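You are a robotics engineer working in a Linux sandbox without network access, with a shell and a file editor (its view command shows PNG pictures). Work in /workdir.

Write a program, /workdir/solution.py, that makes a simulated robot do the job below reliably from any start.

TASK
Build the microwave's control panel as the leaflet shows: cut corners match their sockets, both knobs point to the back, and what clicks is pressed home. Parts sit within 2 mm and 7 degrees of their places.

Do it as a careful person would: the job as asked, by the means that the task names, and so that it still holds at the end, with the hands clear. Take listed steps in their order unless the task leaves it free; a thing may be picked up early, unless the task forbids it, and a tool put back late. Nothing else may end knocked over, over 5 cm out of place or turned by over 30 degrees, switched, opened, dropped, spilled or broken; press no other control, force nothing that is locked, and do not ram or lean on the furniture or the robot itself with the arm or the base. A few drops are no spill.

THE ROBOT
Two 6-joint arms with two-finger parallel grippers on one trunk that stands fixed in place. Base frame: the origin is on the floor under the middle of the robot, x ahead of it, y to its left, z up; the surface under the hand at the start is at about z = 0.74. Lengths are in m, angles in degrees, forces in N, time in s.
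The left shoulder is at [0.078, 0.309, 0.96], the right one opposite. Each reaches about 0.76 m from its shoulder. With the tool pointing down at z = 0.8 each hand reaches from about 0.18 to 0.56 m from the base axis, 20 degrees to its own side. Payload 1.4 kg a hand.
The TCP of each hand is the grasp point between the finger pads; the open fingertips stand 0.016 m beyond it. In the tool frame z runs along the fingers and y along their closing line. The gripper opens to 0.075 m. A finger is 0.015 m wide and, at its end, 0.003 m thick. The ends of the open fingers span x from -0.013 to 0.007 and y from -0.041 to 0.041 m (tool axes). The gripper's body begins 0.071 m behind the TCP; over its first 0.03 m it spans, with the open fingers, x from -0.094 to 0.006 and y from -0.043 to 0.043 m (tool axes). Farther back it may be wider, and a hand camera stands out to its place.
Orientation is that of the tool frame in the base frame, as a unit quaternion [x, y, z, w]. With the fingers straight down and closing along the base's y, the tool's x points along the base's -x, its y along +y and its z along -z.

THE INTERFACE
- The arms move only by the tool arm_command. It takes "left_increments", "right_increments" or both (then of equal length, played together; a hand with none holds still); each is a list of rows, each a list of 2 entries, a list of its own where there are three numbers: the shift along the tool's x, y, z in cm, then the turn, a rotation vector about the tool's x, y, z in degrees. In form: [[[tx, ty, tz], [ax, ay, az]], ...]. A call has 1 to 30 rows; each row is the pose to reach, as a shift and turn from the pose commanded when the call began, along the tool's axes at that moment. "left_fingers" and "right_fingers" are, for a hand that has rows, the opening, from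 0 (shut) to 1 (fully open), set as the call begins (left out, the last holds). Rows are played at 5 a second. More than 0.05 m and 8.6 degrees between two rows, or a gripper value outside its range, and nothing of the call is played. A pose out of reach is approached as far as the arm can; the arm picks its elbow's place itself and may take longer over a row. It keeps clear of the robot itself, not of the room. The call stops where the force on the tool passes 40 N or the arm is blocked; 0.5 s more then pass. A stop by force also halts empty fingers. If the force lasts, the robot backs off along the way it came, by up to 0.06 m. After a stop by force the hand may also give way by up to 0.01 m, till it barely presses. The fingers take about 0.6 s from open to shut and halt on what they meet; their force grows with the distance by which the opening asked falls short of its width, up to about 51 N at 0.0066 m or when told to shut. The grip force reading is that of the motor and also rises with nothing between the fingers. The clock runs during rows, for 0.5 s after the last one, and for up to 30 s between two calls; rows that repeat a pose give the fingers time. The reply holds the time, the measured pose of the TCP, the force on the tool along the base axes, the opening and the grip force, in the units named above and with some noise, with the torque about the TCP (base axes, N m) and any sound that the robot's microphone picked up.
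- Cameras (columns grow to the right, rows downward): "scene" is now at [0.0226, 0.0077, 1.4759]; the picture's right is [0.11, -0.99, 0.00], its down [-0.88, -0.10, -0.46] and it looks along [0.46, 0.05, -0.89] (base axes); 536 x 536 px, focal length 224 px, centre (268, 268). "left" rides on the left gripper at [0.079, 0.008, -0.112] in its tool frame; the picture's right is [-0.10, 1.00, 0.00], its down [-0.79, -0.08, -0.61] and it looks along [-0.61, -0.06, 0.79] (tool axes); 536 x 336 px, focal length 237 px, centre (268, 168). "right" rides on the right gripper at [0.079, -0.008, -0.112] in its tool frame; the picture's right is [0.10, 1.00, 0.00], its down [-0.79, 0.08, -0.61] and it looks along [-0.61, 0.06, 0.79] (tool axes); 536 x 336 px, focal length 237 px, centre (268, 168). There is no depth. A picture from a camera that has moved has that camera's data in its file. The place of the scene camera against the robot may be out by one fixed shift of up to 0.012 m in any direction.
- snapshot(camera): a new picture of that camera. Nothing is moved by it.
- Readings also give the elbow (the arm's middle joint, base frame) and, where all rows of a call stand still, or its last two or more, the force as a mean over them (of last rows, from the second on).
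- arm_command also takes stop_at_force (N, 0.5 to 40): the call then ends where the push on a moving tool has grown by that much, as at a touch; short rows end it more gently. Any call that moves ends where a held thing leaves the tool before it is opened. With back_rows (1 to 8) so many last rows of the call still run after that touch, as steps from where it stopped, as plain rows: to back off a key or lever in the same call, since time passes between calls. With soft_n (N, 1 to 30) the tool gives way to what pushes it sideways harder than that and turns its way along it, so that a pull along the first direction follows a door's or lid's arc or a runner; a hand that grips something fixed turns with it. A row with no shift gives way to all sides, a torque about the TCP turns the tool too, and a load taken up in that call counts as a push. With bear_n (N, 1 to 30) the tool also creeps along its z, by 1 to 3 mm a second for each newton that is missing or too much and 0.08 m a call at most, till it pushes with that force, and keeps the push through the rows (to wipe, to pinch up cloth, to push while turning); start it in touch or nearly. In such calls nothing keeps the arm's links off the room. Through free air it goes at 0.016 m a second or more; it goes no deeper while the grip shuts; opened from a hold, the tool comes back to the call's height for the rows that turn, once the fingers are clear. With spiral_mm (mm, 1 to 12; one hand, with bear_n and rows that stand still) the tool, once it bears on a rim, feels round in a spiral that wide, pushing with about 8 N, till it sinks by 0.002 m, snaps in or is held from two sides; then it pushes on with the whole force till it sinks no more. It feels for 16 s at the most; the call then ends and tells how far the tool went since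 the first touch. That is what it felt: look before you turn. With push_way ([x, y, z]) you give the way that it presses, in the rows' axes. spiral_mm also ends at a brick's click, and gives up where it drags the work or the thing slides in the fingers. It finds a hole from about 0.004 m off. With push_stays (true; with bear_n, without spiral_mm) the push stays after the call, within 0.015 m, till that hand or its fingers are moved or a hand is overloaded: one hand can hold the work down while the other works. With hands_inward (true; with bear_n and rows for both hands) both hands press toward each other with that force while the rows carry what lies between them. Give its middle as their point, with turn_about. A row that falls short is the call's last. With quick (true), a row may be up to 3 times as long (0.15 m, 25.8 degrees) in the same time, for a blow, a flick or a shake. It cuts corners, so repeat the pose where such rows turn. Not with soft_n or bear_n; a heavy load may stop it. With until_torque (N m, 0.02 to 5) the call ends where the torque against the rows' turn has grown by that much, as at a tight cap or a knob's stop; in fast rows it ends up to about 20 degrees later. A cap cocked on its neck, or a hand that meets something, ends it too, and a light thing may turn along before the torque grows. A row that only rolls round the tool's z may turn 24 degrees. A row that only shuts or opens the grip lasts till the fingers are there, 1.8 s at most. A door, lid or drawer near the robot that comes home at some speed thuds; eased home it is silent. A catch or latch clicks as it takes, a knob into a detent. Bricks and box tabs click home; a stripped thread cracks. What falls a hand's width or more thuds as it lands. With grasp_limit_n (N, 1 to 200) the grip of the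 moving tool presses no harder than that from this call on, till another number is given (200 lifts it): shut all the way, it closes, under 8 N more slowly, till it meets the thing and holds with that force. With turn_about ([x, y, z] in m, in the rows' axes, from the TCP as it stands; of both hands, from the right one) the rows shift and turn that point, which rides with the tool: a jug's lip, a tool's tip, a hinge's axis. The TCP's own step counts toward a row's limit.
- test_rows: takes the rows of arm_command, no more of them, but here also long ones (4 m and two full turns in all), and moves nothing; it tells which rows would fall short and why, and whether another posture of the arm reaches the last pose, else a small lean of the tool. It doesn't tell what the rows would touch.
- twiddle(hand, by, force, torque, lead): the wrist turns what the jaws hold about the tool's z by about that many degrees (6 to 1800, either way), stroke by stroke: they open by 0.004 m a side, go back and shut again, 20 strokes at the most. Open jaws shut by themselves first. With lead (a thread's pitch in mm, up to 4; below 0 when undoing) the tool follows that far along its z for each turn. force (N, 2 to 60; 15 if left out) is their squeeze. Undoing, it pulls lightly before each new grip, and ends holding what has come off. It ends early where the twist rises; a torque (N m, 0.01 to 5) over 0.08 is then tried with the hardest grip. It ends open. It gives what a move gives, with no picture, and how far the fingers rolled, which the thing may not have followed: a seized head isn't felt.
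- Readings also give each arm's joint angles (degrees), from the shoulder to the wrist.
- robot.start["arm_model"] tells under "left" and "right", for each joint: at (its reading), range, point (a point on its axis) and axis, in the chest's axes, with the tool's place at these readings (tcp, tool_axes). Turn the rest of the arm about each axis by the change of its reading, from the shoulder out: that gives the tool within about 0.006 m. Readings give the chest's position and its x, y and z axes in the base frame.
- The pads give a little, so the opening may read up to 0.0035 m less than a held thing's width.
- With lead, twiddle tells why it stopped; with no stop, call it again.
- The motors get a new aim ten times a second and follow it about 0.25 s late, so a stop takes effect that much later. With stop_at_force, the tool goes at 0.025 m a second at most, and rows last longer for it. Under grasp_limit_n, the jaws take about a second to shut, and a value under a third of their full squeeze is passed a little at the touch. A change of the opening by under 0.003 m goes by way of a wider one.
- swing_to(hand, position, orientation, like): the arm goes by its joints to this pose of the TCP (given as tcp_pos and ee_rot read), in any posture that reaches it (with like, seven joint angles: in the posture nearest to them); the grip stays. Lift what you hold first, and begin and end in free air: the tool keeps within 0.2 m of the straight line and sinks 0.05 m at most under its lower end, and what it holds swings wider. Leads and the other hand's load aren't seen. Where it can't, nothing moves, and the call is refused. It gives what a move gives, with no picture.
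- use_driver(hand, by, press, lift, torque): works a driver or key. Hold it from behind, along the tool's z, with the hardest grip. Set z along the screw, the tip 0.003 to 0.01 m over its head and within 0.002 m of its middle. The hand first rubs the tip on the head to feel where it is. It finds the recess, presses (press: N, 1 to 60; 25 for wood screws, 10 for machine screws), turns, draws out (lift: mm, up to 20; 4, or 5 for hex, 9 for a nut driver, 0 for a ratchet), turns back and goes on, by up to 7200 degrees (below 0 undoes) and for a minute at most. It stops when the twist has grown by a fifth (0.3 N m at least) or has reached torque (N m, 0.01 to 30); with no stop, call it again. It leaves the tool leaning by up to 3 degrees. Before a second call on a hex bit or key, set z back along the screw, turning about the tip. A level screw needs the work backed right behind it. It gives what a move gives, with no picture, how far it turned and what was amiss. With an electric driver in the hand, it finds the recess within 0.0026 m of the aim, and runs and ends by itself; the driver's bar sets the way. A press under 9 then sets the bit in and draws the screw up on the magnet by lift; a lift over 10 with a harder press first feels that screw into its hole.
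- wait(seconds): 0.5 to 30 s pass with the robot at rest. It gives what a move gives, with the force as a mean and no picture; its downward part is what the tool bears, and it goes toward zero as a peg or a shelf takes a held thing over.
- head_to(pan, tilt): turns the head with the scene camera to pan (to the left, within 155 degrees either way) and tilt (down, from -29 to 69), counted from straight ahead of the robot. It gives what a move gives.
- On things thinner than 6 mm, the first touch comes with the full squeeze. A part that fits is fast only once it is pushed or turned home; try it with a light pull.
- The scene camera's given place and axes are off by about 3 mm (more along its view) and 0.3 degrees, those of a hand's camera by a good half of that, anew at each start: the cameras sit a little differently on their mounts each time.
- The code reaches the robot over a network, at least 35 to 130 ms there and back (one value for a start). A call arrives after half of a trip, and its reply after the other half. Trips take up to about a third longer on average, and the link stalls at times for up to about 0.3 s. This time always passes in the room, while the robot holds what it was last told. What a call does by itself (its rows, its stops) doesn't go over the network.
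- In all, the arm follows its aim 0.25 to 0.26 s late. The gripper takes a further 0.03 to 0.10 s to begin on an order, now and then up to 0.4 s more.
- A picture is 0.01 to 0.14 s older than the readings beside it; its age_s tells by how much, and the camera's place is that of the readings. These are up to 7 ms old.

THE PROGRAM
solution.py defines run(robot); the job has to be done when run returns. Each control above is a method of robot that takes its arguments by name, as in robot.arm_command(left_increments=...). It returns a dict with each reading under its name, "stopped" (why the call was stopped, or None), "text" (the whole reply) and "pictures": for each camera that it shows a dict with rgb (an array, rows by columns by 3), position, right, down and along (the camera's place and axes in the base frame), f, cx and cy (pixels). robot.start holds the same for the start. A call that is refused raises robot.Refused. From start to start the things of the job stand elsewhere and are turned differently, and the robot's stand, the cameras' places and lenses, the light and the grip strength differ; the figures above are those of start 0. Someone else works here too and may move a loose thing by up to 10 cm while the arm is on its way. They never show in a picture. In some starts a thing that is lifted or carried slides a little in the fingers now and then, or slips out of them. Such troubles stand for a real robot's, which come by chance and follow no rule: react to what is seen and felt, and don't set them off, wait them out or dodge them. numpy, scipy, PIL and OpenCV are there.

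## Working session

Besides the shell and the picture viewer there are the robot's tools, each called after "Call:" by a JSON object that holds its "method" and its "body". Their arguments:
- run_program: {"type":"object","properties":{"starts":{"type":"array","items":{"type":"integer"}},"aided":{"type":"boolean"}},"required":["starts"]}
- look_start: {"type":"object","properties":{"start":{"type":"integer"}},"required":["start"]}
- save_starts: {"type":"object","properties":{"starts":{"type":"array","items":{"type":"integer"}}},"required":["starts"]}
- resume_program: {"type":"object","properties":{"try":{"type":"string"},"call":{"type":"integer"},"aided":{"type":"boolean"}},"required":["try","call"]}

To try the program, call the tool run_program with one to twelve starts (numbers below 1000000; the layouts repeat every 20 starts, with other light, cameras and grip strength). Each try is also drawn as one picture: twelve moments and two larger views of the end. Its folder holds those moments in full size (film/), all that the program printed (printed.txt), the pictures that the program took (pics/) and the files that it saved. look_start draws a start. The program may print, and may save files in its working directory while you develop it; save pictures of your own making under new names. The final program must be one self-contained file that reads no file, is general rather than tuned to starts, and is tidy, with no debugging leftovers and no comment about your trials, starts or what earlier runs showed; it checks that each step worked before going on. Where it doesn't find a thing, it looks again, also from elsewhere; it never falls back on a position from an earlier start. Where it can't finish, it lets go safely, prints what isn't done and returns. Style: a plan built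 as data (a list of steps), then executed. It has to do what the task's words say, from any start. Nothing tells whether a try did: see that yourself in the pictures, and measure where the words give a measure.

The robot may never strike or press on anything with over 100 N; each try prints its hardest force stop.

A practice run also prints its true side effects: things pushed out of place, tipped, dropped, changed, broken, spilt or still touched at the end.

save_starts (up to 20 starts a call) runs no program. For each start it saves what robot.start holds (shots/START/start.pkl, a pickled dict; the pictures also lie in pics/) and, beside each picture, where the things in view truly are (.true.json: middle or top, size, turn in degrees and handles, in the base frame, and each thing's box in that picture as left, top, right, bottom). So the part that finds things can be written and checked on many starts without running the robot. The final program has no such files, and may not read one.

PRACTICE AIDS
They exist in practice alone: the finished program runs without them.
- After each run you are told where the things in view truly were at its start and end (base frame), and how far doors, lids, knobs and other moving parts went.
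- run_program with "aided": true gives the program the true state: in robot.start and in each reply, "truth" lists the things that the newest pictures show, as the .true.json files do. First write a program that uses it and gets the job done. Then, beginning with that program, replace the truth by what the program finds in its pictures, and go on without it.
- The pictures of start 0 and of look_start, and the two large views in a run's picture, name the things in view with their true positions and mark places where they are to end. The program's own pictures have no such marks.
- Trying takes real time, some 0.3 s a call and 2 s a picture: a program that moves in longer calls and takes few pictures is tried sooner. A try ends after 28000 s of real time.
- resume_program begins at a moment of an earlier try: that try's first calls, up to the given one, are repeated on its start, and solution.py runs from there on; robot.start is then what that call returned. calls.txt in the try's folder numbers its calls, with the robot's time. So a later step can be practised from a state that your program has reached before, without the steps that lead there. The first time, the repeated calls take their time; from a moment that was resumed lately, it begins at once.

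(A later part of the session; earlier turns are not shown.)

```bash
cd /workdir; cat src/a_geometry.py src/b_shapes.py src/c_parts.py src/d_kinematics.py
```

```text
"""Builds the microwave's control panel with two arms and their hand cameras.

Lengths are in mm and angles in degrees. The world frame is the base frame, lowered to the table top.
A pose is a 4 x 4 matrix. A part's frame has its origin under the part's middle; on the finished panel
its x runs from left to right and its y points to the back.
"""
import re
from dataclasses import dataclass, replace

import cv2
import numpy as np
from scipy.spatial.transform import Rotation

# ---------------------------------------------------------------- geometry

UP = np.array([0.0, 0.0, 1.0])


def rot(vector):
    return Rotation.from_rotvec(np.reshape(vector, (-1, 3)), degrees=True).as_matrix().reshape(np.shape(vector) + (3,))


def turn(axis, angle):
    """Rotations about the x, y or z axis (0, 1, 2); the angle may be an array."""
    angle = np.radians(angle)
    R = np.zeros(np.shape(angle) + (3, 3))
    i, j = (axis + 1) % 3, (axis + 2) % 3
    R[..., axis, axis] = 1
    R[..., i, i] = R[..., j, j] = np.cos(angle)
    R[..., j, i] = np.sin(angle)
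    R[..., i, j] = -R[..., j, i]
    return R


def frame(p=(0, 0, 0), R=None, yaw=0.0):
    R = turn(2, yaw) if R is None else R
    T = np.zeros(np.broadcast_shapes(np.shape(p)[:-1], R.shape[:-2]) + (4, 4))
    T[..., :3, :3], T[..., :3, 3], T[..., 3, 3] = R, p, 1
    return T


def inv(T):
    R = np.swapaxes(T[..., :3, :3], -1, -2)
    return frame(-(R @ T[..., :3, 3:])[..., 0], R)


def apply(T, X):
    X = np.asarray(X, float)
    return X @ np.swapaxes(T[..., :3, :3], -1, -2) + (T[..., None, :3, 3] if X.ndim > 1 else T[..., :3, 3])


def nudge(d):
    """The pose for a shift and a rotation vector."""
    d = np.asarray(d, float)
    return frame(d[..., :3], rot(d[..., 3:]))


def gap(A, B):
    """The shift and rotation vector from pose A to pose B, along A's axes."""
    D = inv(A) @ B
    vector = Rotation.from_matrix(D[..., :3, :3].reshape(-1, 3, 3)).as_rotvec(degrees=True)
    return np.concatenate([D[..., :3, 3], vector.reshape(D.shape[:-2] + (3,))], -1)


def carry_over(T):
    """The matrix that turns a small nudge of the frame T into the same motion as a nudge of its parent frame."""
    R = T[:3, :3]
    return np.block([[R, np.radians(np.cross(T[:3, 3], R.T).T)], [np.zeros((3, 3)), R]])


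def raised(T, height):
    return frame(np.multiply.outer(height, UP)) @ T


def yaw_of(T):
    return np.degrees(np.arctan2(T[..., 1, 0], T[..., 0, 0]))


def tilt_of(T):
    return np.degrees(np.arccos(np.clip(T[..., 2, 2], -1, 1)))


def level(T, z=0.0):
    return frame([T[0, 3], T[1, 3], z], yaw=yaw_of(T))


def apart(A, B):
    return np.linalg.norm(A[..., :2, 3] - B[..., :2, 3], axis=-1)


def wrap(angle, period=360.0):
    return (angle + period / 2) % period - period / 2


def unit(v):
    return v / np.maximum(np.linalg.norm(v, axis=-1, keepdims=True), 1e-9)


def pointing(heading, pitch):
    """Tool axes with the fingers down, the camera looking along the heading and the fingers lifted toward it by the pitch."""
    return turn(2, heading) @ turn(1, 180 - np.asarray(pitch, float))


# ---------------------------------------------------------------- shapes

PAINT = dict(table=(105, 122, 148), board=(35, 125, 55), cream=(205, 195, 175), steel=(140, 138, 130),
             black=(50, 50, 52), white=(215, 212, 205), red=(205, 40, 40), green=(35, 140, 50), pane=(65, 95, 65),
             orange=(205, 120, 35), brown=(115, 70, 45), wood=(160, 110, 70), blue=(45, 95, 175),
             zinc=(150, 143, 115), brass=(150, 125, 50), fascia=(185, 185, 185))
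PAINTS = list(PAINT)
RGB = np.array(list(PAINT.values()), float)


def rect(width, depth, cut=0.0, at=(0, 0)):
    x, y = width / 2, depth / 2
    corner = [(x, y - cut), (x - cut, y)] if cut else [(x, y)]
    return np.array([(-x, -y), (x, -y), *corner, (-x, y)]) + at


def span(x0, x1, y0, y1):
    return rect(abs(x1 - x0), abs(y1 - y0), at=((x0 + x1) / 2, (y0 + y1) / 2))


def disc(diameter, at=(0, 0), corners=16):
    angle = np.arange(corners) * 2 * np.pi / corners
    return diameter / 2 * np.c_[np.cos(angle), np.sin(angle)] + at


def grown(outline, by):
    after = unit(np.roll(outline, -1, 0) - outline)[:, ::-1] * [1, -1]
    before = np.roll(after, 1, 0)
    return outline + by * (before + after) / (1 + (before * after).sum(1))[:, None]


def prism(outline, z0, z1, paint, top=None, T=np.eye(4)):
    """A convex solid: its lower corners, its upper corners and its paint."""
    top = outline if top is None else top
    return apply(T, np.c_[outline, np.full(len(top), z0)]), apply(T, np.c_[top, np.full(len(top), z1)]), paint


def decal(outline, z, paint):
    return prism(outline, z - 0.2, z + 0.05, paint)


def ring(inner, outer, z0, z1, paint):
    return [prism(np.array([outer[i - 1], outer[i], inner[i], inner[i - 1]]), z0, z1, paint) for i in range(len(inner))]


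class Shape:
    """Convex solids, with their faces for casting rays and points along their edges for fitting.

    The long edges of a slender shape fit even where it is shifted along its x.
    """

    def __init__(self, solids, step=1.5, slender=False):
        self.slender = slender
        normals, offsets, paints, self.first, points = [], [], [], [], []
        for low, high, paint in solids:
            n = len(low)
            sides = unit(np.cross(np.roll(low, -1, 0) - low, high - low))
            top = unit(np.cross(high, np.roll(high, -1, 0)).sum(0))
            self.first.append(len(normals))
            normals += [*sides, top, -top]
            offsets += [*(sides * low).sum(1), top @ high[0], -top @ low[0]]
            paints += [PAINTS.index(paint)] * (n + 2)
            for i in range(n if step else 0):
                j = (i + 1) % n
                for a, b, other, rounded in ((low[i], low[j], -top, 0), (high[i], high[j], top, 0), (low[j], high[j], sides[j], n > 12)):
                    count = int(np.linalg.norm(b - a) / step + 0.61)
                    points += [np.r_[a + (b - a) * (k + 0.5) / count, unit(b - a), sides[i], other, rounded] for k in range(count)]
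        self.solids, self.normals, self.offsets, self.paints = solids, np.array(normals), np.array(offsets), np.array(paints)
        self.points, self.tangents, self.face_a, self.face_b, rounded = np.hsplit(np.reshape(points, (-1, 13)), [3, 6, 9, 12])
        self.rounded = rounded[:, 0] > 0
        self.corners = np.vstack([np.vstack(solid[:2]) for solid in solids])

    def cast(self, T, rays):
        """Depth and face at which a camera's rays meet the shape, posed at T before it (inf and -1 for a miss)."""
        slope = (self.normals @ T[:3, :3].T).astype('f4') @ rays.T.astype('f4')
        slope[slope == 0] = 1e-9
        meet = (self.offsets - self.normals @ inv(T)[:3, 3]).astype('f4')[:, None] / slope
        enter = np.where(slope < 0, meet, np.float32(-1e9))
        near = np.maximum.reduceat(enter, self.first)
        far = np.minimum.reduceat(np.where(slope > 0, meet, np.float32(1e9)), self.first)
        depth = np.where((near < far) & (near > 0), near, np.inf).min(0)
        return depth, np.where(np.isfinite(depth), (enter == depth).argmax(0), -1)


# ---------------------------------------------------------------- the parts, the board and the hand


@dataclass
class Grip:
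    """Where the fingers take a part: along its x, at which heading, how wide, with their tips how high, and how much wider they may open.

    Some grips only serve to move the part on the table; these may stop short of its middle.
    """
    x: float
    heading: float
    width: float
    tip: float
    room: float = 20.0
    seats: bool = True
    short: float = 0.0


@dataclass(eq=False)
class Kind:
    """A sort of part. It looks the same when turned by its period, and the sides that the fingers hold end at its top.

    Its weight is given in N where it bends the arm.
    """
    name: str
    colour: str
    shape: Shape
    period: float
    top: float
    grips: list
    weight: float = 0.0

    def __post_init__(self):
        self.size = np.ptp(self.shape.corners, axis=0)
        self.round = any(grip.heading % 90 for grip in self.grips)


def box_grips(width, depth, tip):
    return [Grip(0, heading, width if heading % 180 else depth, tip) for heading in (-90, 0, 90, 180)]


def round_grips(diameter, tip):
    return [Grip(0, heading, diameter, tip) for heading in range(-150, 181, 30)]


def shafted(outline, paint):
    return Shape([prism(outline, 0, 15.9, paint), prism(disc(11.3), 15.9, 17.7, 'brass'), prism(disc(5.6), 15.9, 33.7, 'steel')])


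def capped(base, shoulder, cap, height, paint, marks=()):
    return Shape([prism(base, 0, shoulder, paint), prism(cap, shoulder, height - 1.5, paint),
                  prism(cap, height - 1.5, height, paint, grown(cap, -1.5)), *marks])


def knob(diameter):
    pointer = span(-1, 1, 0.13 * diameter, 0.45 * diameter)
    return Shape([prism(disc(diameter - 0.3, corners=32), 0, 16.9, 'white'), decal(pointer, 17.3, 'black')])


def fascia():
    def block(x0, x1, y0, y1, z0=13.2):
        return prism(span(x0, x1, y0, y1), z0, 16, 'fascia')

    solids, x = [block(-160, 160, -29.1, -27, 0), block(-160, 160, 27, 29.1, 0)], -160
    for at, width, depth in ((-114, 43.6, 19.7), (-44, 8, 8), (14, 8, 8), (74, 14.8, 20.7), (98, 14.8, 20.7), (126, 19.7, 27.8)):
        left, right = at - width / 2, at + width / 2
        solids += [block(x, left, -27, 27), block(left, right, depth / 2, 27), block(left, right, -27, -depth / 2)]
        x = right
    return Shape(solids + [block(x, 160, -27, 27)], 2.5, slender=True)


def fuse():
    lying = frame([0, 0, 3], turn(0, 90))
    return Shape([prism(disc(6), -10, 10, 'white', T=lying), prism(disc(6.2), 10, 16, 'steel', T=lying),
                  prism(disc(6.2), -16, -10, 'steel', T=lying)], 1.0)


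def board():
    solids = [prism(rect(329.1, 67.3), -BOARD_TOP, -1.4, 'black'), prism(rect(319.2, 57.5), -1.4, 0, 'board')]
    for x, outline in ((-114, rect(50, 28, 7)), (-74, rect(16, 22, 5)), (-44, rect(30, 34, 8)), (14, rect(42, 42, 10)),
                       (50, disc(16)), (74, rect(12, 20)), (98, rect(12, 20)), (126, rect(24, 34))):
        solids += ring(grown(outline, 0.67) + (x, 0), grown(outline, 2.6) + (x, 0), 0, RIM, 'cream')
    for x in POSTS[:, 0]:
        solids += [prism(disc(11.1, (x, 0)), 0, 7.5, 'cream'), prism(disc(6, (x, 0)), 7.5, 18, 'cream')]
    return Shape(solids, 2.5)


def fingers(opening, step=0.0):
    solids = []
    for side in (-1, 1):
        tip, middle, root = (span(x0, x1, side * (opening / 2 + y0), side * (opening / 2 + y1))
                             for x0, x1, y0, y1 in ((-7, 4.6, 0.4, 3.3), (-25.6, 6.9, -0.4, 6.9), (-73, 7.3, 6.2, 22.3)))
        solids += [prism(middle, -14, 16, 'black', tip), prism(root, -52, -14, 'black', middle)]
    return Shape(solids, step)


def palm(opening):
    half = opening / 2
    return Shape([prism(span(-100, 9, -max(48, half + 24), max(48, half + 24)), -110, -60, 'black')]
                 + [prism(span(-80, 8, side * (half + 4), side * (half + 24)), -60, -52, 'black') for side in (-1, 1)], 0)


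BOARD_TOP, RIM, GROOVE = 16.6, 4.75, 12.0
POSTS = np.array([(-151.0, 0, 0), (151.0, 0, 0)])
BOARD = board()
CLIPS = Shape([prism(span(-22.5, -13.5, side * 9.5, side * 15.5), 0, 11, 'steel') for side in (-1, 1)], 0)
BOLT_TABS = Shape([prism(rect(376, 26), -BOARD_TOP, -8, 'black')], 0)
ELBOW_ROOM = Shape([decal(span(-40, 190, -75, 75), 0.01, 'table')], 0)
STRIPES = [decal(rect(11, 1.5, at=(0, y)), 30.5, 'white') for y in (-4, 0, 4)]

FUSE = Kind('fuse', 'white', fuse(), 180, 6, [Grip(0, heading, 32, 0.8, seats=False) for heading in (0, 180)]
            + [Grip(0, heading, 6, 0.5) for heading in (-90, 90)])
BLOCK = Kind('grooved block', 'warm', Shape([prism(rect(40, 16), 0, 14, 'wood')]), 180, 14, [])
BUZZER = Kind('buzzer', 'dark', Shape([prism(disc(15.7, corners=24), 0, 12.9, 'black'), decal(disc(3, corners=8), 12.9, 'steel')], 1.0),
              30, 13, round_grips(16, 6.5))
RELAY = Kind('relay', 'warm', Shape([prism(rect(16, 22, 5.1), 0, 16.1, 'orange')], 1.0), 360, 16, box_grips(16, 22, 7.5))
DISPLAY = Kind('display module', 'blue', Shape([prism(rect(49.7, 27.7, 7), 0, 16.7, 'blue'), decal(rect(38, 16), 16.7, 'black')]),
               360, 17, box_grips(50, 28, 7.5))
TIMER = Kind('timer', 'warm', shafted(rect(42, 42, 10), 'zinc'), 360, 16, box_grips(42, 42, 7.5))
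SELECTOR = Kind('selector', 'warm', shafted(rect(30, 34, 8), 'brown'), 360, 16, box_grips(30, 34, 7.5))
SWITCH = Kind('microswitch', 'dark', Shape([prism(rect(11.9, 19.9), 0, 13.1, 'black'), prism(rect(4, 6), 13.1, 15.5, 'white')], 1.0),
              180, 13, box_grips(12, 20, 6.5))
PLUNGER = Kind('door plunger', 'dark', capped(rect(24, 34), 17.6, rect(18.7, 26.7), 30.5, 'black', STRIPES), 180, 18, box_grips(24, 34, 8))
START_KEY, STOP_KEY = (Kind(f'{name} keycap', paint, capped(rect(16.8, 24.8), 8.3, rect(13.5, 19.6), 21.6, paint), 180, 21,
                            box_grips(13.7, 19.8, 12)) for name, paint in (('start', 'green'), ('stop', 'red')))
FASCIA = Kind('fascia', 'white', fascia(), 360, 16, [Grip(x, heading, 58, 5) for x in (-30, 0, 30) for heading in (0, 180)]
              + [Grip(x, heading, width, 9.5, 11, False) for x, width in ((98.8, 34.8), (-147.9, 24.2), (147.9, 24.2)) for heading in (-90, 90)], 1.2)
BEZEL = Kind('bezel', 'dark', Shape(ring(rect(42.8, 18.3), rect(51.8, 27.8), 3.1, 11.2, 'black') + [prism(rect(42.8, 18.3), 0, 3.4, 'pane')]),
             180, 11, box_grips(52, 28, 4.8))
SMALL_KNOB = Kind('small knob', 'white', knob(28), 360, 17, round_grips(28, 5))
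LARGE_KNOB = Kind('large knob', 'white', knob(38), 360, 17, round_grips(38, 5))
KNOBS, KEYS = (SMALL_KNOB, LARGE_KNOB), (START_KEY, STOP_KEY)
PANEL = Shape(BOARD.solids[:2] + [(low + 7.5 * UP, high + 7.5 * UP, paint) for low, high, paint in FASCIA.shape.solids], 2.5)
KINDS = (FUSE, BLOCK, BUZZER, RELAY, DISPLAY, TIMER, SELECTOR, SWITCH, PLUNGER, START_KEY, STOP_KEY, FASCIA, BEZEL, SMALL_KNOB, LARGE_KNOB)


@dataclass(eq=False)
class Thing:
    """A part in the world, with how well and from how far it was last seen, and the holds that were tried on it.

    It is askew if it does not stand flat on the table.
    """
    kind: Kind
    pose: np.ndarray
    score: float = 1.0
    distance: float = 0.0
    fitted: bool = False
    askew: bool = False
    tried: tuple = ()


# ---------------------------------------------------------------- kinematics

SHOULDER_OUT, UPPER_ARM, FOREARM, FOREARM_BEND, WRIST_LINK = 20.0, 264.0, 252.2, 13.76, 74.0
WRIST_TO_TCP = np.array([44.0, 0.0, 166.3])
JOINT_LOW = np.array([-140.0, -85.0, 27.0, -86.0, -86.0, -116.0])
JOINT_HIGH = np.array([140.0, 116.0, 172.0, 86.0, 86.0, 116.0])


def forward(q):
    """The tool pose, from the point where the arm's first axis passes the shoulder's height."""
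    q = np.asarray(q, float)
    upper, fore, wrist = q[..., 1], q[..., 1] + q[..., 2] - FOREARM_BEND, q[..., 1:4].sum(-1)
    p = UPPER_ARM * turn(1, upper)[..., 2] + FOREARM * turn(1, fore)[..., 2] + WRIST_LINK * turn(1, wrist)[..., 2]
    R = turn(1, wrist) @ turn(0, q[..., 4]) @ turn(2, q[..., 5])
    return frame(yaw=q[..., 0]) @ frame(p + [SHOULDER_OUT, 0, 0] + R @ WRIST_TO_TCP, R)


def inverse(T):
    """The joint angles for tool poses; the elbow's is below its limit where the arm is too short."""
    centre = T[..., :3, 3] - T[..., :3, :3] @ WRIST_TO_TCP
    azimuth = np.degrees(np.arctan2(centre[..., 1], centre[..., 0]))
    R = turn(2, -azimuth) @ T[..., :3, :3]
    wrist = np.arctan2(R[..., 0, 2], R[..., 2, 2]) % (2 * np.pi)
    out = np.hypot(centre[..., 0], centre[..., 1]) - SHOULDER_OUT - WRIST_LINK * np.sin(wrist)
    up = centre[..., 2] - WRIST_LINK * np.cos(wrist)
    cosine = (out ** 2 + up ** 2 - UPPER_ARM ** 2 - FOREARM ** 2) / (2 * UPPER_ARM * FOREARM)
    bend = np.arccos(np.clip(cosine, -1, 1))
    upper = np.arctan2(out, up) - np.arctan2(FOREARM * np.sin(bend), UPPER_ARM + FOREARM * np.cos(bend))
    elbow = bend + np.radians(FOREARM_BEND)
    side, roll = -np.arcsin(np.clip(R[..., 1, 2], -1, 1)), np.arctan2(R[..., 1, 0], R[..., 1, 1])
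    return np.degrees(np.stack([np.radians(azimuth), upper, elbow, wrist - upper - elbow, side, roll], -1))


def jacobian(q):
    """Shift and turn of the tool along the base's axes for a degree of each joint."""
    T = forward(q)
    local = gap(T, forward(q + 0.01 * np.eye(6))) * 100
    return np.vstack([T[:3, :3] @ local[:, :3].T, T[:3, :3] @ local[:, 3:].T])
```

```bash
cd /workdir; cat src/e_fitting.py src/f_arm.py
```

```text
# ---------------------------------------------------------------- fitting shapes to pictures


def sample(image, uv):
    uv = uv.astype('f4')
    return cv2.remap(image, uv[..., 0], uv[..., 1], cv2.INTER_LINEAR, borderMode=cv2.BORDER_REPLICATE)


def tone(rgb):
    """Brightness, warmth and greenness, all as logarithms."""
    r, g, b = np.moveaxis(np.log(rgb + 8.0), -1, 0)
    return np.stack([(r + g + b) / 3, r - b, g - (r + b) / 2], -1).astype('f4')


def knowledge(*sigmas):
    return np.diag(np.array(sigmas, float) ** -2)


class View:
    """A picture with the world pose of its camera and the shapes (in the camera's frame) that always block it."""

    def __init__(self, picture, pose, blockers=()):
        self.rgb = np.asarray(picture['rgb'])[:, :, :3].astype('f4')
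        self.focus, self.centre = picture['f'], np.array([picture['cx'], picture['cy']]) - 0.5
        self.size = np.array(self.rgb.shape[1::-1])
        self.tone = tone(self.rgb)
        self.pose, self.blockers = pose, list(blockers)

    def project(self, P):
        return P[..., :2] / np.maximum(P[..., 2:], 1.0) * self.focus + self.centre

    def pixel(self, X):
        return self.project(apply(inv(self.pose), X))

    def rays(self, uv):
        return np.concatenate([(uv - self.centre) / self.focus, np.ones_like(uv[..., :1])], -1)

    def ground(self, uv, height):
        """Where the rays through these pixels come down to that height."""
        rays = self.rays(np.asarray(uv, float)) @ self.pose[:3, :3].T
        return self.pose[:3, 3] + rays * (height - self.pose[2, 3]) / np.minimum(rays[..., 2:], -1e-3)

    def inside(self, uv, margin=3):
        return ((uv > margin) & (uv < self.size - 1 - margin)).all(-1)

    def cover(self, shapes, margin=0):
        """The pixels of shapes that are posed in the camera's frame."""
        mask = np.zeros(self.rgb.shape[:2], 'u1')
        for shape, T in shapes:
            for low, high, _ in shape.solids:
                P = apply(T, np.vstack([low, high]))
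                if P[:, 2].max() > 10:
                    uv = self.project(np.c_[P[:, :2], np.maximum(P[:, 2], 10)])
                    cv2.fillConvexPoly(mask, cv2.convexHull(np.round(uv * 8).astype('i4')), 1, shift=3)
        return cv2.dilate(mask, np.ones((2 * margin + 1,) * 2, 'u1')) > 0


class Edges:
    """The edge points that a view shows of a shape at T before the camera, and how they move with a nudge of T."""

    def __init__(self, view, shape, T, blockers=(), margin=3):
        eye = inv(T)[:3, 3] - shape.points
        a, b = (eye * shape.face_a).sum(1) > 0, (eye * shape.face_b).sum(1) > 0
        P = apply(T, shape.points)
        uv = view.project(P)
        normal = unit(view.project(P + shape.tangents @ T[:3, :3].T) - uv)[:, ::-1] * [1, -1]
        index = np.flatnonzero(np.where(shape.rounded, a != b, a | b) & (P[:, 2] > 20) & view.inside(uv, margin))
        index = index[shape.cast(T, view.rays(uv[index]))[0] > P[index, 2] - 0.4]
        for other, pose in blockers:
            near = view.project(apply(pose, other.corners))
            suspect = index[((uv[index] > near.min(0) - 3) & (uv[index] < near.max(0) + 3)).all(1)]
            for side in (-2, 2) if len(suspect) else ():
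                depth = other.cast(pose, view.rays(uv[suspect] + side * normal[suspect]))[0]
                index = np.setdiff1d(index, suspect[depth < P[suspect, 2] - 1])
        faces = np.array([shape.cast(T, view.rays(uv[index] + side * normal[index]))[1] for side in (-0.8, 0.8)])
        paints = np.where(faces < 0, 0, shape.paints[faces])
        creased = (paints[0] > 0) & ((shape.normals[faces[0]] * shape.normals[faces[1]]).sum(1) < 0.8)
        keep = (paints[0] != paints[1]) | creased
        self.index, self.paints = index[keep], paints[:, keep]
        self.P, self.uv, self.normal = P[self.index], uv[self.index], normal[self.index]
        self.painted = self.paints[0] != self.paints[1]
        slope = np.c_[self.normal, -(self.normal * self.P[:, :2]).sum(1) / self.P[:, 2]] * view.focus / self.P[:, 2:] @ T[:3, :3]
        self.J = np.c_[slope, np.radians(np.cross(shape.points[self.index], slope))]

    def steps(self, view, reach, by_paint):
        """For each point, the four strongest colour steps across the edge: their distances in pixels and their weights."""
        along = np.arange(-reach - 1, reach + 1.01, 0.5)
        line = self.uv[:, None] + along[:, None] * self.normal[:, None]
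        sideways = (self.normal[:, ::-1] * [1, -1])[:, None]
        profile = sum(sample(view.rgb, line + k * sideways) for k in (-1, 0, 1)) / 3
        change = profile[:, 3:] + profile[:, 2:-1] - profile[:, 1:-2] - profile[:, :-3]
        if by_paint:
            strength = np.maximum((change * unit(RGB[self.paints[1]] - RGB[self.paints[0]])[:, None]).sum(2), 0)
        else:
            strength = np.linalg.norm(change, axis=2)
        before, peak, after = strength[:, :-2], strength[:, 1:-1], strength[:, 2:]
        at = along[2:-3] + 0.25 + 0.25 * (before - after) / np.minimum(before + after - 2 * peak, -1e-6)
        peak = np.where((peak > before) & (peak >= after), peak, 0)
        best = np.argsort(-peak, 1)[:, :4]
        weight = np.minimum(np.take_along_axis(peak, best, 1) / 40, 1) ** 2 * np.where(self.painted, 1, 0.5)[:, None]
        return np.take_along_axis(at, best, 1).clip(-reach - 1, reach + 1), weight


@dataclass
class Fit:
    """A fitted pose. Its support is the share of the edges that are found; its evidence also weighs how many of them show."""
    pose: np.ndarray
    information: np.ndarray
    support: float = 0.0
    count: int = 0
    evidence: float = 0.0

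    @property
    def doubt(self):
        return np.linalg.inv(self.information)


def fit_edges(view, shape, T, prior, blockers=(), reaches=(4, 2.5), expected=None, by_paint=False, bias=np.zeros((6, 6))):
    """Moves the shape, posed at T before the camera, onto the picture's edges, held to the expected pose by the prior."""
    expected = T if expected is None else expected
    for reach in reaches:
        edges = Edges(view, shape, T, view.blockers + list(blockers))
        if len(edges.uv) < 8:
            return Fit(T, np.zeros((6, 6)))
        at, weight = edges.steps(view, reach, by_paint)
        pull, move = prior @ gap(T, expected), np.zeros(6)
        for sigma in np.geomspace(reach / 2, 0.7, 6):
            share = weight * np.exp(-0.5 * ((at - (edges.J @ move)[:, None]) / sigma) ** 2)
            share /= share.sum(1, keepdims=True) + 0.15
            information = edges.J.T @ (edges.J * share.sum(1, keepdims=True)) / (2 * sigma ** 2)
            soften = np.linalg.inv(np.eye(6) + information @ bias)
            information = soften @ information
            move = np.linalg.solve(information + prior, soften @ edges.J.T @ (share * at).sum(1) / (2 * sigma ** 2) + pull)
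        T = T @ nudge(move)
    counted = edges.painted if edges.painted.any() else slice(None)
    support = share.sum(1)[counted].mean()
    crosswise = edges.painted & (np.abs(shape.tangents[edges.index, 1]) > 0.5)
    if shape.slender and crosswise.sum() > 10:
        support = min(support, share.sum(1)[crosswise].mean() + 0.15)
    return Fit(T, information, support, len(edges.uv), (support - 0.4) * (1 - 30 / (edges.painted.sum() + 30)))


def search_edges(view, shape, T, spread, rng, blockers=()):
    """A cross-entropy search for the pose, within that covariance of T, at which the paints change where they should."""
    edges = Edges(view, shape, T, view.blockers + list(blockers))
    chosen = rng.permutation(np.flatnonzero(edges.painted))[:300]
    if len(chosen) < 20:
        return T
    scale = np.array([0.6, 1.2, 1.2], 'f4')
    points, normal = shape.points[edges.index[chosen]], edges.normal[chosen]
    way = unit((tone(RGB)[edges.paints[1, chosen]] - tone(RGB)[edges.paints[0, chosen]]) * scale) * scale
    mean, prior = np.zeros(6), np.linalg.inv(spread)
    for blur in (5, 4, 3, 2.5, 2, 1.5, 1, 1):
        soft = cv2.GaussianBlur(view.tone, (0, 0), blur * 0.7)
        moves = rng.multivariate_normal(mean, spread, 800)
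        uv = view.project(apply(T @ nudge(moves), points))
        step = ((sample(soft, uv + blur * normal) - sample(soft, uv - blur * normal)) * way).sum(2)
        best = moves[np.argsort(0.004 * (moves @ prior * moves).sum(1) - np.tanh(step / 0.35).mean(1))[:40]]
        mean, spread = best.mean(0), np.cov(best.T) * 1.4 + 1e-6 * np.eye(6)
    return T @ nudge(mean)


# ---------------------------------------------------------------- the arms

TABLE_HEIGHT = 740.0
FULL_OPENING, EMPTY = 75.0, 2.5
STIFFNESS = np.array([80.0, 80, 80, 10, 10, 10])
FRICTION = np.array([0.27, 0.9, 0.65, 0.4, 0.35, 0.36])
BACKLASH = np.array([0.13, 0.05, 0.0, 0.0, 0.08, 0.05])
JOINT_GRAIN = np.array([0.03, 0.06, 0.1, 0.12, 0.1, 0.25])
# An arm's errors: joint offsets, shift and tilt of its root, nudge of its camera, backlash.
ERROR_SIGMAS = np.r_[[3.0] * 6, 5, 5, 10, 0.2, 0.2, 0.3, 0.3, 0.8, 0.15, 0.15, 0.15, [0.05] * 6]
# The hand as balls (x, y, z and radius) and the trunk's front corner, as the robot keeps them apart.
HAND_BALLS = np.array([(75, 0, -126, 24)] + [(x, side * y, z, radius) for side in (-1, 1)
                                             for x, y, z, radius in ((-77, 42, -52, 25), (-10, 42, -52, 25), (-5, 39, 12, 13))], float)
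TRUNK_CORNER = np.array([161.0, 430.0, TABLE_HEIGHT + 124])


class Trouble(Exception):
    """Something went other than planned; the step is taken up again from what can be seen."""


class Stopped(Trouble):
    """The robot ended a move by itself."""


class Arm:
    """Moves one soft arm to world poses, allowing for its calibration errors and for the friction in its joints."""

    def __init__(self, robot, side, sounds):
        self.robot, self.side, self.sounds = robot, side, sounds
        start = robot.start
        first, second = 1000 * (start['chest position'] + np.array(start['arm_model'][side]['point'][:2]) @ start['chest axes'])
        self.root = frame([first[0], first[1], second[2]])
        self.outward = np.sign(first[1])
        self.errors = np.zeros(len(ERROR_SIGMAS))
        self.friction, self.sag, self.way, self.load = FRICTION.copy(), np.zeros(6), np.zeros(6), np.zeros(6)
        self.sightings, self.held, self.in_hand, self.hand_doubt = [], None, None, None
        self.read(start)
        self.aim, self.adrift = self.q.copy(), False
        picture = start['pictures'][side]
        axes = Rotation.from_matrix(np.c_[picture['right'], picture['down'], picture['along']]).as_matrix()
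        self.given_mount = inv(self.root @ forward(self.q)) @ frame(1000 * np.array(picture['position']), axes)

    def read(self, reply):
        tool = frame(1000 * np.array(reply[f'{self.side}_tcp_pos']), Rotation.from_quat(reply[f'{self.side}_ee_rot']).as_matrix())
        self.q = inverse(inv(self.root) @ tool)
        self.opening = 1000 * reply[f'{self.side}_opening']
        self.reply = reply
        self.sounds += re.findall('snap|pop', ' '.join(re.findall('heard:.*', reply['text'])))

    def footing(self, errors):
        tilt = np.concatenate([errors[..., 6:11], np.zeros_like(errors[..., :1])], -1)
        return raised(self.root, -TABLE_HEIGHT) @ nudge(tilt)

    @staticmethod
    def true_joints(q, aim, errors):
        return q + errors[..., :6] - (BACKLASH + errors[..., 17:]) * np.tanh((aim - q) / 0.15)

    def camera_for(self, q, aim, errors):
        return self.footing(errors) @ forward(self.true_joints(q, aim, errors)) @ self.given_mount @ nudge(errors[..., 11:17])

    @property
    def joints(self):
        return self.true_joints(self.q, self.aim, self.errors)

    @property
    def mount(self):
        return self.given_mount @ nudge(self.errors[11:17])

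    @property
    def pose(self):
        return self.pose_at(self.joints)

    def pose_at(self, joints):
        return self.footing(self.errors) @ forward(joints)

    def joints_at(self, T):
        return inverse(inv(self.footing(self.errors)) @ T)

    def leeway(self, T):
        """How far the joints stay from their limits at these poses."""
        joints = self.joints_at(T)
        read = joints - self.errors[:6]
        return np.minimum(np.minimum(read, joints) - JOINT_LOW, JOINT_HIGH - read).min(-1)

    def room(self, joints):
        """How far the hand stays from the trunk and from the arm's own pillar, going by the readings."""
        P = apply(self.root @ forward(joints - self.errors[:6]), HAND_BALLS[:, :3])
        slab = np.linalg.norm(np.maximum(np.where([False, True, False], np.abs(P), P) - TRUNK_CORNER, 0), axis=-1)
        pillar = np.maximum(np.linalg.norm(P[..., :2] - self.root[:2, 3], axis=-1) - 60, P[..., 2] - self.root[2, 3] - 30)
        return (np.minimum(slab, pillar) - HAND_BALLS[:, 3]).min(-1)

    def play(self, aims, opening=None, **options):
        """Sends joint aims as rows, with more between those that lie far apart, and notes what is heard meanwhile."""
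        if opening is not None:
            options[f'{self.side}_fingers'] = float(np.clip(opening / FULL_OPENING, 0, 1))
        aims = np.vstack([self.aim, aims])
        steps = gap(forward(aims[:-1]), forward(aims[1:]))
        counts = np.maximum(np.linalg.norm(steps[:, :3], axis=1) // 44, np.linalg.norm(steps[:, 3:], axis=1) // 7.5) + 1
        aims = between(aims, np.r_[0, np.cumsum(counts)], np.arange(1, counts.sum() + 1))
        for rows in np.array_split(aims, -(-len(aims) // 30)):
            reply = self.robot.arm_command(**{f'{self.side}_increments': as_rows(gap(forward(self.aim), forward(rows)))}, **options)
            self.read(reply)
            self.aim = rows[-1]
            trace_call(self, reply)  #D
            self.adrift |= bool(reply['stopped']) or 'out of reach' in reply['text']
            if reply['stopped']:
                self.aim, self.way, self.load = self.q.copy(), np.zeros(6), np.zeros(6)
                raise Stopped(f"the {self.side} arm was stopped: {reply['stopped']}")
            if any(float(length) > 0.0025 for length in re.findall(r'short by ([\d.]+) m', reply['text'])):
                raise Trouble(f'the {self.side} arm fell short')

    def realign(self):
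        """Makes sure, in free air, that the robot's commanded pose is the aim on record."""
        if self.adrift:
            self.aim, self.way, self.load = self.q.copy(), np.zeros(6), np.zeros(6)
            T = self.root @ forward(self.aim)
            self.read(self.robot.swing_to(hand=self.side, position=(T[:3, 3] / 1000).tolist(), like=list(self.reply[f'{self.side}_joint angles']),
                                          orientation=Rotation.from_matrix(T[:3, :3]).as_quat().tolist()))
            trace_call(self, self.reply)  #D
            note('NOTE realigned', self.aim - self.q)  #D
            self.adrift = False

    def relax(self):
        """Takes all push off the hand where it stands."""
        aim, self.way, self.load = self.q + self.sag, np.zeros(6), np.zeros(6)
        self.play(np.linspace(self.aim, aim, 4)[1:])

    @staticmethod
    def pushing(joints, force, at):
        """The joints are springs, so aiming them off by the torque that a force at the tool's point needs gives it without tilting the hand."""
        J = jacobian(joints)
        torque = J[:3].T @ force + np.radians(J[3:].T @ np.cross(forward(joints)[:3, :3] @ at, force))
        return np.degrees(np.degrees(torque) / 1000 / STIFFNESS)

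    def aims_along(self, path):
        """The aims for true joint angles: each joint is aimed past its goal by what friction holds back. Also tells which joints move."""
        before = self.joints
        aims, aim, turned_at = [], self.aim - self.load, before
        for joints in path:
            moving = np.abs(joints - turned_at) > JOINT_GRAIN
            self.way = np.where(moving, np.sign(joints - turned_at), self.way)
            turned_at = np.where(moving, joints, turned_at)
            bearing = 0 if self.held is None else self.pushing(joints, self.held.kind.weight * UP, self.in_hand[:3, 3])
            aim = np.where(turned_at != before, joints - self.errors[:6] + self.sag + bearing + self.way * self.friction, aim)
            aims.append(aim)
        return np.array(aims), turned_at != before

    def follow(self, path, opening=None, pace=1.0, learn=True):
        """Goes along true joint angles, easing in and out, and learns from where the joints come to rest."""
        path = np.vstack([self.joints, path])
        poses = forward(path)
        steps = gap(poses[:-1], poses[1:])
        effort = np.max([np.linalg.norm(steps[:, :3], axis=1) / 36, np.linalg.norm(steps[:, 3:], axis=1) / 5.5,
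                         np.abs(np.diff(path, axis=0)).max(1) / 9], axis=0) / pace
        marks = np.r_[0, np.cumsum(effort + 1e-9)]
        count = 1
        while (strides := np.minimum(1, np.minimum(0.4 * np.arange(1, count + 1), 0.06 * 2.5 ** np.arange(count)[::-1]))).sum() < marks[-1]:
            count += 1
        aims, moved = self.aims_along(between(path, marks, np.cumsum(strides) / strides.sum() * marks[-1]))
        before = (self.q, self.aim, self.sag, self.friction, path[0])  #D
        self.load = np.zeros(6)
        self.play(aims, opening)
        trace_move(self, before, aims, path, moved, learn)  #D
        if learn:
            miss = np.where(moved, path[-1] - self.joints, 0).clip(-0.6, 0.6)
            self.friction = (self.friction + 0.06 * self.way * miss).clip(0.4 * FRICTION, 2 * FRICTION)
            self.sag = (self.sag + 0.3 * miss).clip(-3, 3)

    def work(self, strokes, at):
        """Goes through strokes of (rows, tool pose, force), pushing with that world force at the tool's point `at`."""
        keys = [np.r_[self.joints, self.load]] + [np.r_[self.joints_at(T), self.pushing(self.joints_at(T), force, at)] for _, T, force in strokes]
        marks = np.cumsum([0] + [rows for rows, _, _ in strokes])
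        path, loads = np.hsplit(between(np.array(keys), marks, np.arange(1, marks[-1] + 1)), 2)
        aims, self.load = self.aims_along(path)[0] + loads, loads[-1]
        self.play(aims)

    def glide(self, T, opening=None, pace=0.6, learn=True):
        """Goes straight to a pose."""
        if self.leeway(T) < -4:
            raise Trouble(f'the {self.side} arm does not reach there')
        way = gap(self.pose, T)
        count = int(np.linalg.norm(way) / 10) + 1
        path = self.joints_at(self.pose @ nudge(np.outer(np.arange(1, count + 1) / count, way)))
        self.follow(path, opening, pace, learn)

    def settle(self, T, sideways, upward):
        for _ in range(5):
            miss = self.pose[:3, 3] - T[:3, 3]
            note('  settle', miss)  #D
            if np.hypot(*miss[:2]) < sideways and abs(miss[2]) < upward:
                break
            self.glide(T, pace=0.2)

    def grip(self, opening, **options):
        self.play([self.aim] * 4, opening, **options)

    def allows(self, path):
        """Whether the robot would go along these joint angles without meeting itself."""
        steps = gap(forward(self.aim), forward(path - self.errors[:6]))
        try:
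            text = self.robot.test_rows(**{f'{self.side}_increments': as_rows(steps)})['text']
        except self.robot.Refused:
            return False
        DBG['calls'] += 1  #D
        if 'short' in text: note('  test', text)  #D
        return 'short' not in text


def between(points, marks, times):
    return np.stack([np.interp(times, marks, column) for column in points.T], -1)


def as_rows(steps):
    """Rows for the robot; a turn that passes 180 degrees is carried on, not folded back."""
    for before, step in zip(steps, steps[1:]):
        if np.linalg.norm(step[3:] - before[3:]) > 200:
            step[3:] -= 360 * unit(step[3:])
    return [[(step[:3] / 10).tolist(), step[3:].tolist()] for step in steps]


def calibrate(arms, board, board_sigmas, rounds):
    """Fits both arms' errors and the board's place to the sightings of the board. Returns the place and the covariance."""
    count = len(ERROR_SIGMAS)
    x = np.concatenate([arm.errors for arm in arms] + [np.zeros(3)])
    prior = knowledge(*ERROR_SIGMAS, *ERROR_SIGMAS, *board_sigmas)
    for _ in range(rounds):
        normal, slope = prior.copy(), -prior @ x
        for i, arm in enumerate(arms):
            if not arm.sightings:
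                continue
            q, aim, camera, whitener = (np.array(column) for column in zip(*arm.sightings))
            columns = np.r_[i * count + np.arange(count), 2 * count + np.arange(3)]
            trials = (x[columns] + np.vstack([np.zeros(len(columns)), 1e-3 * np.eye(len(columns))]))[:, None]
            place = board @ frame(trials[..., -3:] * [1, 1, 0], yaw=trials[..., -1])
            miss = (whitener @ gap(place @ camera, arm.camera_for(q, aim, trials[..., :count]))[..., None])[..., 0]
            size = np.linalg.norm(miss[0], axis=1, keepdims=True)
            miss /= np.sqrt(1 + (size / max(4, 2 * np.median(size))) ** 2)
            J = (miss[1:] - miss[0]).reshape(len(columns), -1) / 1e-3
            normal[np.ix_(columns, columns)] += J @ J.T
            slope[columns] -= J @ miss[0].ravel()
        x = x + np.linalg.solve(normal, slope)
    for i, arm in enumerate(arms):
        arm.errors = x[i * count:(i + 1) * count]
    return board @ frame([x[-3], x[-2], 0], yaw=x[-1]), np.linalg.inv(normal)
```

```bash
cd /workdir; cat src/h_planning.py src/i_routes.py
```

```text
# ---------------------------------------------------------------- planning moves

CELL, GRID_CORNER, GRID_SIZE = 1.0, np.array([0.0, -800.0]), (900, 1600)


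class Terrain:
    """The height of what stands on the table, each thing widened by a margin."""

    def __init__(self, board, placed, margin=4.0):
        self.heights = np.zeros(GRID_SIZE, 'f4')
        fixed = [] if board is None else [(shape, board) for shape in (BOARD, CLIPS, BOLT_TABS)]
        solids = [apply(T, np.vstack(solid[:2])) for shape, T in [*fixed, *placed] for solid in shape.solids]
        for corners in sorted(solids, key=lambda corners: corners[:, 2].max()):
            outline = (corners[:, None, :2] + disc(2 * margin, corners=8)).reshape(-1, 2)
            cells = np.round((outline - GRID_CORNER)[:, ::-1] / CELL * 8).astype('i4')
            cv2.fillConvexPoly(self.heights, cv2.convexHull(cells), float(corners[:, 2].max()), shift=3)

    def under(self, points):
        cells = np.round((points[..., :2] - GRID_CORNER) / CELL).astype(int).clip(0, np.array(GRID_SIZE) - 1)
        return self.heights[cells[..., 0], cells[..., 1]]

    def clearance(self, T, points):
        """How far the points of a body at these poses stay above the things, or above the bare table."""
        world = apply(T, points)
        return (world[..., 2] - self.under(world)).min(-1)


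def lattice(*axes):
    return np.stack(np.meshgrid(*axes), -1).reshape(-1, 3).astype(float)


HAND_POINTS = np.vstack([lattice([74, 86, 98], [-20, 0, 20], [-106, -134]), lattice([10, 30, 50], [-8, 8], [-108]),
                         lattice([-100, -70, -40, -15, 8], [-46, -23, 0, 23, 46], [-64]), lattice([-75, -12], [-30, 30], [-150, -220])])
FINGER_POINTS = np.array([(x, y, z) for z, back, front, thick in ((16, -7, 5, 3.3), (8, -12, 5.5, 4.3), (0, -17, 6, 5.3), (-14, -26, 7, 7),
                          (-26, -41, 7, 12), (-38, -56, 7, 17), (-52, -73, 7, 22))
                          for x in (back, (back + front) / 2, front) for y in (0, thick)], float)
PAD = np.array([(x, 0, z) for z in range(16, 0, -1) for x in np.linspace(-7 - 0.62 * (16 - z), 4.6, 12)])


def finger_points(opening):
    half = FINGER_POINTS + [0, opening / 2, 0]
    return np.vstack([half, half * [1, -1, 1]])


def hand_points(opening):
    return np.vstack([HAND_POINTS, finger_points(opening)])


def foot_points(kind):
    width, depth = kind.size[:2]
    return lattice(np.linspace(-width / 2, width / 2, int(width / 11) + 2), np.linspace(-depth / 2, depth / 2, int(depth / 11) + 2), [0])


def travel(arm, goal, terrain, opening=None, headroom=26.0):
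    """Goes to a pose by the joints, bowed out where the hand would come near the trunk and raised where it or its load would come near something."""
    if arm.leeway(goal) < -4:
        raise Trouble(f'the {arm.side} arm does not reach there')
    ends = np.array([arm.joints, arm.joints_at(goal)])
    count = int(np.abs(ends[1] - ends[0]).max()) + 2
    points = hand_points(arm.opening) if opening is None else np.vstack([hand_points(arm.opening), hand_points(opening)])
    if arm.held is not None:
        points = np.vstack([points, apply(arm.in_hand, foot_points(arm.held.kind))])
    points = (points[:, None] + [(0, 0, 0), (7, 7, 0), (-7, -7, 0), (7, -7, 0), (-7, 7, 0)]).reshape(-1, 3)
    for bow in (0, 8, 16, 28):
        path = np.linspace(*ends, count) + np.outer(np.sin(np.linspace(0, np.pi, count)), [0, 0.6, -1, 0.4, 0, 0]) * bow
        path = np.vstack([lifted(path, lift_over(terrain, arm, path, points, headroom)), ends[1]])
        roomy = arm.room(path).min() > min(15, arm.room(ends).min() - 3)
        if (roomy or bow == 28) and arm.allows(path[np.linspace(0, count, 13).astype(int)[1:]]):
            return arm.follow(path, opening)
    raise Trouble(f'the {arm.side} arm has no clear way there')


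def lift_over(terrain, arm, path, points, headroom):
    """How far to raise the hand along a path so that its points clear the terrain by the headroom, and by half of it near the ends."""
    along = np.r_[0, np.cumsum(np.linalg.norm(np.diff(apply(arm.pose_at(path), points[::20]), axis=0), axis=2).max(1))]
    wanted = np.minimum(headroom, 13 + 0.5 * np.minimum(along, along[-1] - along))
    lift = np.zeros(len(path))
    for _ in range(3):
        lift += np.maximum(0, wanted - terrain.clearance(arm.pose_at(lifted(path, lift)), points))
        lift = (lift - 0.4 * np.maximum(0, np.abs(along - along[:, None]) - 25)).max(1).clip(0, 160)
    return lift


def lifted(joints, height):
    """The joint angles with the hand raised by about that height from the shoulder, keeping its direction."""
    reach = UPPER_ARM * np.sin(np.radians(joints[:, 1])) + FOREARM * np.sin(np.radians(joints[:, 1] + joints[:, 2] - FOREARM_BEND))
    angle = np.degrees(height / np.maximum(reach, 150))
    joints = joints + np.outer(angle, [0, -1, 0, 1, 0, 0])
    joints[:, 3] = np.minimum(joints[:, 3], JOINT_HIGH[3] - 5)
    return joints


# ---------------------------------------------------------------- choosing grips and places to change grip

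PITCHES, FAR_PITCHES = (-20, -6, 8, 16, 23, 30, 37, 43, 48, 53), (43, 48, 52, 55, 58)
SPOTS = lattice(np.arange(250, 680, 40), np.arange(-440, 441, 40), [0])
HOP, HOVER = 1.0, 45.0


def grasp(grip, pitch):
    """The tool pose, in the part's frame, with the pads about the grip's point and the fingertips at their height."""
    R = pointing(grip.heading, pitch)
    pad = PAD @ R.T
    lowest = pad[:, 2].min()
    middle = pad[pad[:, 2] < lowest + 6].mean(0)
    middle += grip.short * turn(2, grip.heading)[:, 0]
    return frame([grip.x - middle[0], -middle[1], grip.tip - lowest], R)


def far_grips(kind):
    """Grips that gain reach by taking a part near its edge and high up."""
    return [replace(grip, tip=tip, seats=False, short=0.2 * grip.width if kind.round else neighbour.width / 2 - 5)
            for grip, neighbour in zip(kind.grips, kind.grips[1:] + kind.grips[:1]) if kind not in (FUSE, FASCIA)
            for tip in (grip.tip, kind.top - 5.5)]


def strain(arm, T, opening, terrain):
    """What it costs to have the hand at these poses; infinite where it is out of reach or would touch something."""
    cost = np.full(len(T), np.inf)
    index = np.flatnonzero(arm.leeway(T) > 3)
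    T = T[index]
    leeway = np.minimum(arm.leeway(T), arm.leeway(raised(T, 30)) + 3)
    body = terrain.clearance(T, HAND_POINTS)
    pitch = np.degrees(np.arcsin(-T[:, 2, 0]))
    room = np.minimum(arm.room(arm.joints_at(T)), arm.room(arm.joints_at(raised(T, HOVER))))
    cramped = np.maximum(0, 230 - apart(T @ frame(-WRIST_TO_TCP), arm.root)) / 100 + np.maximum(0, 1.2 - room / 25)
    clear = (leeway > 3) & (body > 3) & (room > 3) & (terrain.clearance(T, finger_points(opening)) > 0)
    cost[index[clear]] = (((pitch - 19) / 42) ** 2 + np.maximum(0, 1 - leeway / 18) + np.maximum(0, 1 - body / 20) + cramped)[clear]
    return cost


@dataclass(eq=False)
class Hold:
    """A way to hold a part: the arm, the tool's pose in the part's frame, the grip and the cost of going on from there."""
    arm: Arm
    tool: np.ndarray
    grip: Grip
    onward: float = np.inf

    def likeness(self, other):
        return (other.arm is self.arm and other.grip == self.grip) * (0.4 + 0.4 * (abs(other.tool[2, 0] - self.tool[2, 0]) < 0.07))


class Ground:
    """The table as it is for one part: what else stands there, and the spots where the part could be set down."""

    def __init__(self, bench, kind, others):
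        self.kind = kind
        self.table, self.sockets, self.room = (Terrain(bench.board, others, margin) for margin in (3.0, 0.5, 16.0))

    def free_spots(self):
        spots = frame(SPOTS[:, None], yaw=np.arange(0, self.kind.period, 30)).reshape(-1, 4, 4)
        feet = apply(spots, foot_points(self.kind))
        return spots[((self.room.under(feet) == 0) & (feet[..., 0] > 215) & (feet[..., 0] < 710) & (np.abs(feet[..., 1]) < 520)).all(1)]

    def staging(self, hold, spots):
        return strain(hold.arm, spots @ hold.tool, min(hold.grip.width + 0.9 * hold.grip.room, FULL_OPENING), self.table)

    def hidden(self, pose, camera):
        """Whether something stands between the camera and the part."""
        line = np.linspace(apply(pose, [0, 0, 0.7 * min(self.kind.size[2], 22)]), camera[:3, 3], 40)
        return (line[:, 2] < self.sockets.under(line)).any()

    def rests(self, hold, origin, spots=None, onward=0.0):
        """The best spots to set the held part down: cost, pose and that it is no seat."""
        spots = self.free_spots() if spots is None else spots
        costs = self.staging(hold, spots) + onward + apart(spots, origin) / 1000
        return [(costs[i], spots[i], False) for i in np.argsort(costs)[:12] if np.isfinite(costs[i])]


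class Routes(Ground):
    """The cheapest ways to bring a part to one of its seats, setting it down on the table to change grip where that helps.

    With no seats given, any free spot is the goal.
    """

    def __init__(self, bench, kind, others, seats=np.empty((0, 4, 4))):
        super().__init__(bench, kind, others)
        self.arms, self.seats, self.spots, self.from_spot = bench.arms, seats, None, None
        self.holds = [Hold(arm, grasp(grip, pitch), grip) for arm in bench.arms for grip in kind.grips for pitch in PITCHES]
        for hold in self.holds:
            hold.onward = self.seating(hold).min(initial=np.inf)

    def seating(self, hold):
        tools = self.seats @ hold.tool
        room, price = (11, 3.0) if self.kind in KEYS else (7, 0.0 if self.kind is FUSE else 1.4)
        tight = self.table.clearance(tools, finger_points(hold.grip.width + room)) < 0
        return 1.5 * strain(hold.arm, tools, hold.grip.width + 2.5, self.sockets) + price * tight + (0 if hold.grip.seats else np.inf)

    def widen(self):
        """Adds the ways that lead over the table."""
        if self.spots is not None:
            return
        self.spots = self.free_spots()
        costs = np.array([self.staging(hold, self.spots) for hold in self.holds])
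        onward = np.array([hold.onward for hold in self.holds])
        for _ in range(4):
            self.from_spot = HOP + (costs + onward[:, None]).min(0, initial=np.inf if len(self.seats) else 0)
            onward = np.minimum(onward, (costs + self.from_spot).min(1, initial=np.inf))
        for hold, cost in zip(self.holds, onward):
            hold.onward = cost

    def far_holds(self):
        holds = [Hold(arm, grasp(grip, pitch), grip) for arm in self.arms for grip in far_grips(self.kind) for pitch in FAR_PITCHES]
        for hold in holds:
            hold.onward = (self.staging(hold, self.spots) + self.from_spot).min(initial=np.inf) + 0.4 + 2 / (self.kind.top - hold.grip.tip)
        return holds

    def picks(self, thing):
        """Ways to take the part up, the best first: cost, hold and opening. Rarer ways are weighed only where the plain ones are poor."""
        found = self.takes(thing, self.holds)
        if not found or found[0][0] > HOP + 0.3:
            self.widen()
            found = self.takes(thing, self.holds)
        if not found or found[0][0] > HOP + 2.2:
            found = self.takes(thing, self.holds + self.far_holds())
        return found

    def takes(self, thing, holds):
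        """Prices these holds at a few openings. Fingers set askew turn the part as they shut."""
        found, pose = [], thing.pose
        skews = np.array([0.0] if self.kind in (FUSE, FASCIA) or self.kind.round else [0, -10, 10, -20, 20, -32, 32])
        for hold in holds:
            for room, price in ((1, 0), (0.7, 0.3), (0.45, 0.8)) if np.isfinite(hold.onward) else ():
                openings = np.minimum(hold.grip.width + room * hold.grip.room + 0.3 * np.abs(skews), FULL_OPENING)
                for skew, opening in zip(skews[:3] if hold.grip.short else skews, openings):
                    tool = frame(yaw=skew) @ hold.tool
                    if hold.arm.leeway(pose @ tool) > 3:
                        cost = strain(hold.arm, (pose @ tool)[None], opening, self.table)[0] + price + (abs(skew) / 9) ** 1.3
                        cost += 0.7 * self.hidden(pose, pose @ tool @ hold.arm.given_mount) + sum(map(hold.likeness, thing.tried))
                        found.append((cost + hold.onward, Hold(hold.arm, tool, hold.grip), opening))
        return sorted((entry for entry in found if np.isfinite(entry[0])), key=lambda entry: entry[0])

    def puts(self, hold, origin):
        """Where to take the held part, the best first: cost, pose and whether that is a seat."""
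        found = [(cost, pose, True) for cost, pose in zip(self.seating(hold), self.seats) if np.isfinite(cost)]
        if not found or min(entry[0] for entry in found) > HOP + 0.6:
            self.widen()
            found += self.rests(hold, origin, self.spots, self.from_spot)
        return sorted(found, key=lambda entry: entry[0])
```

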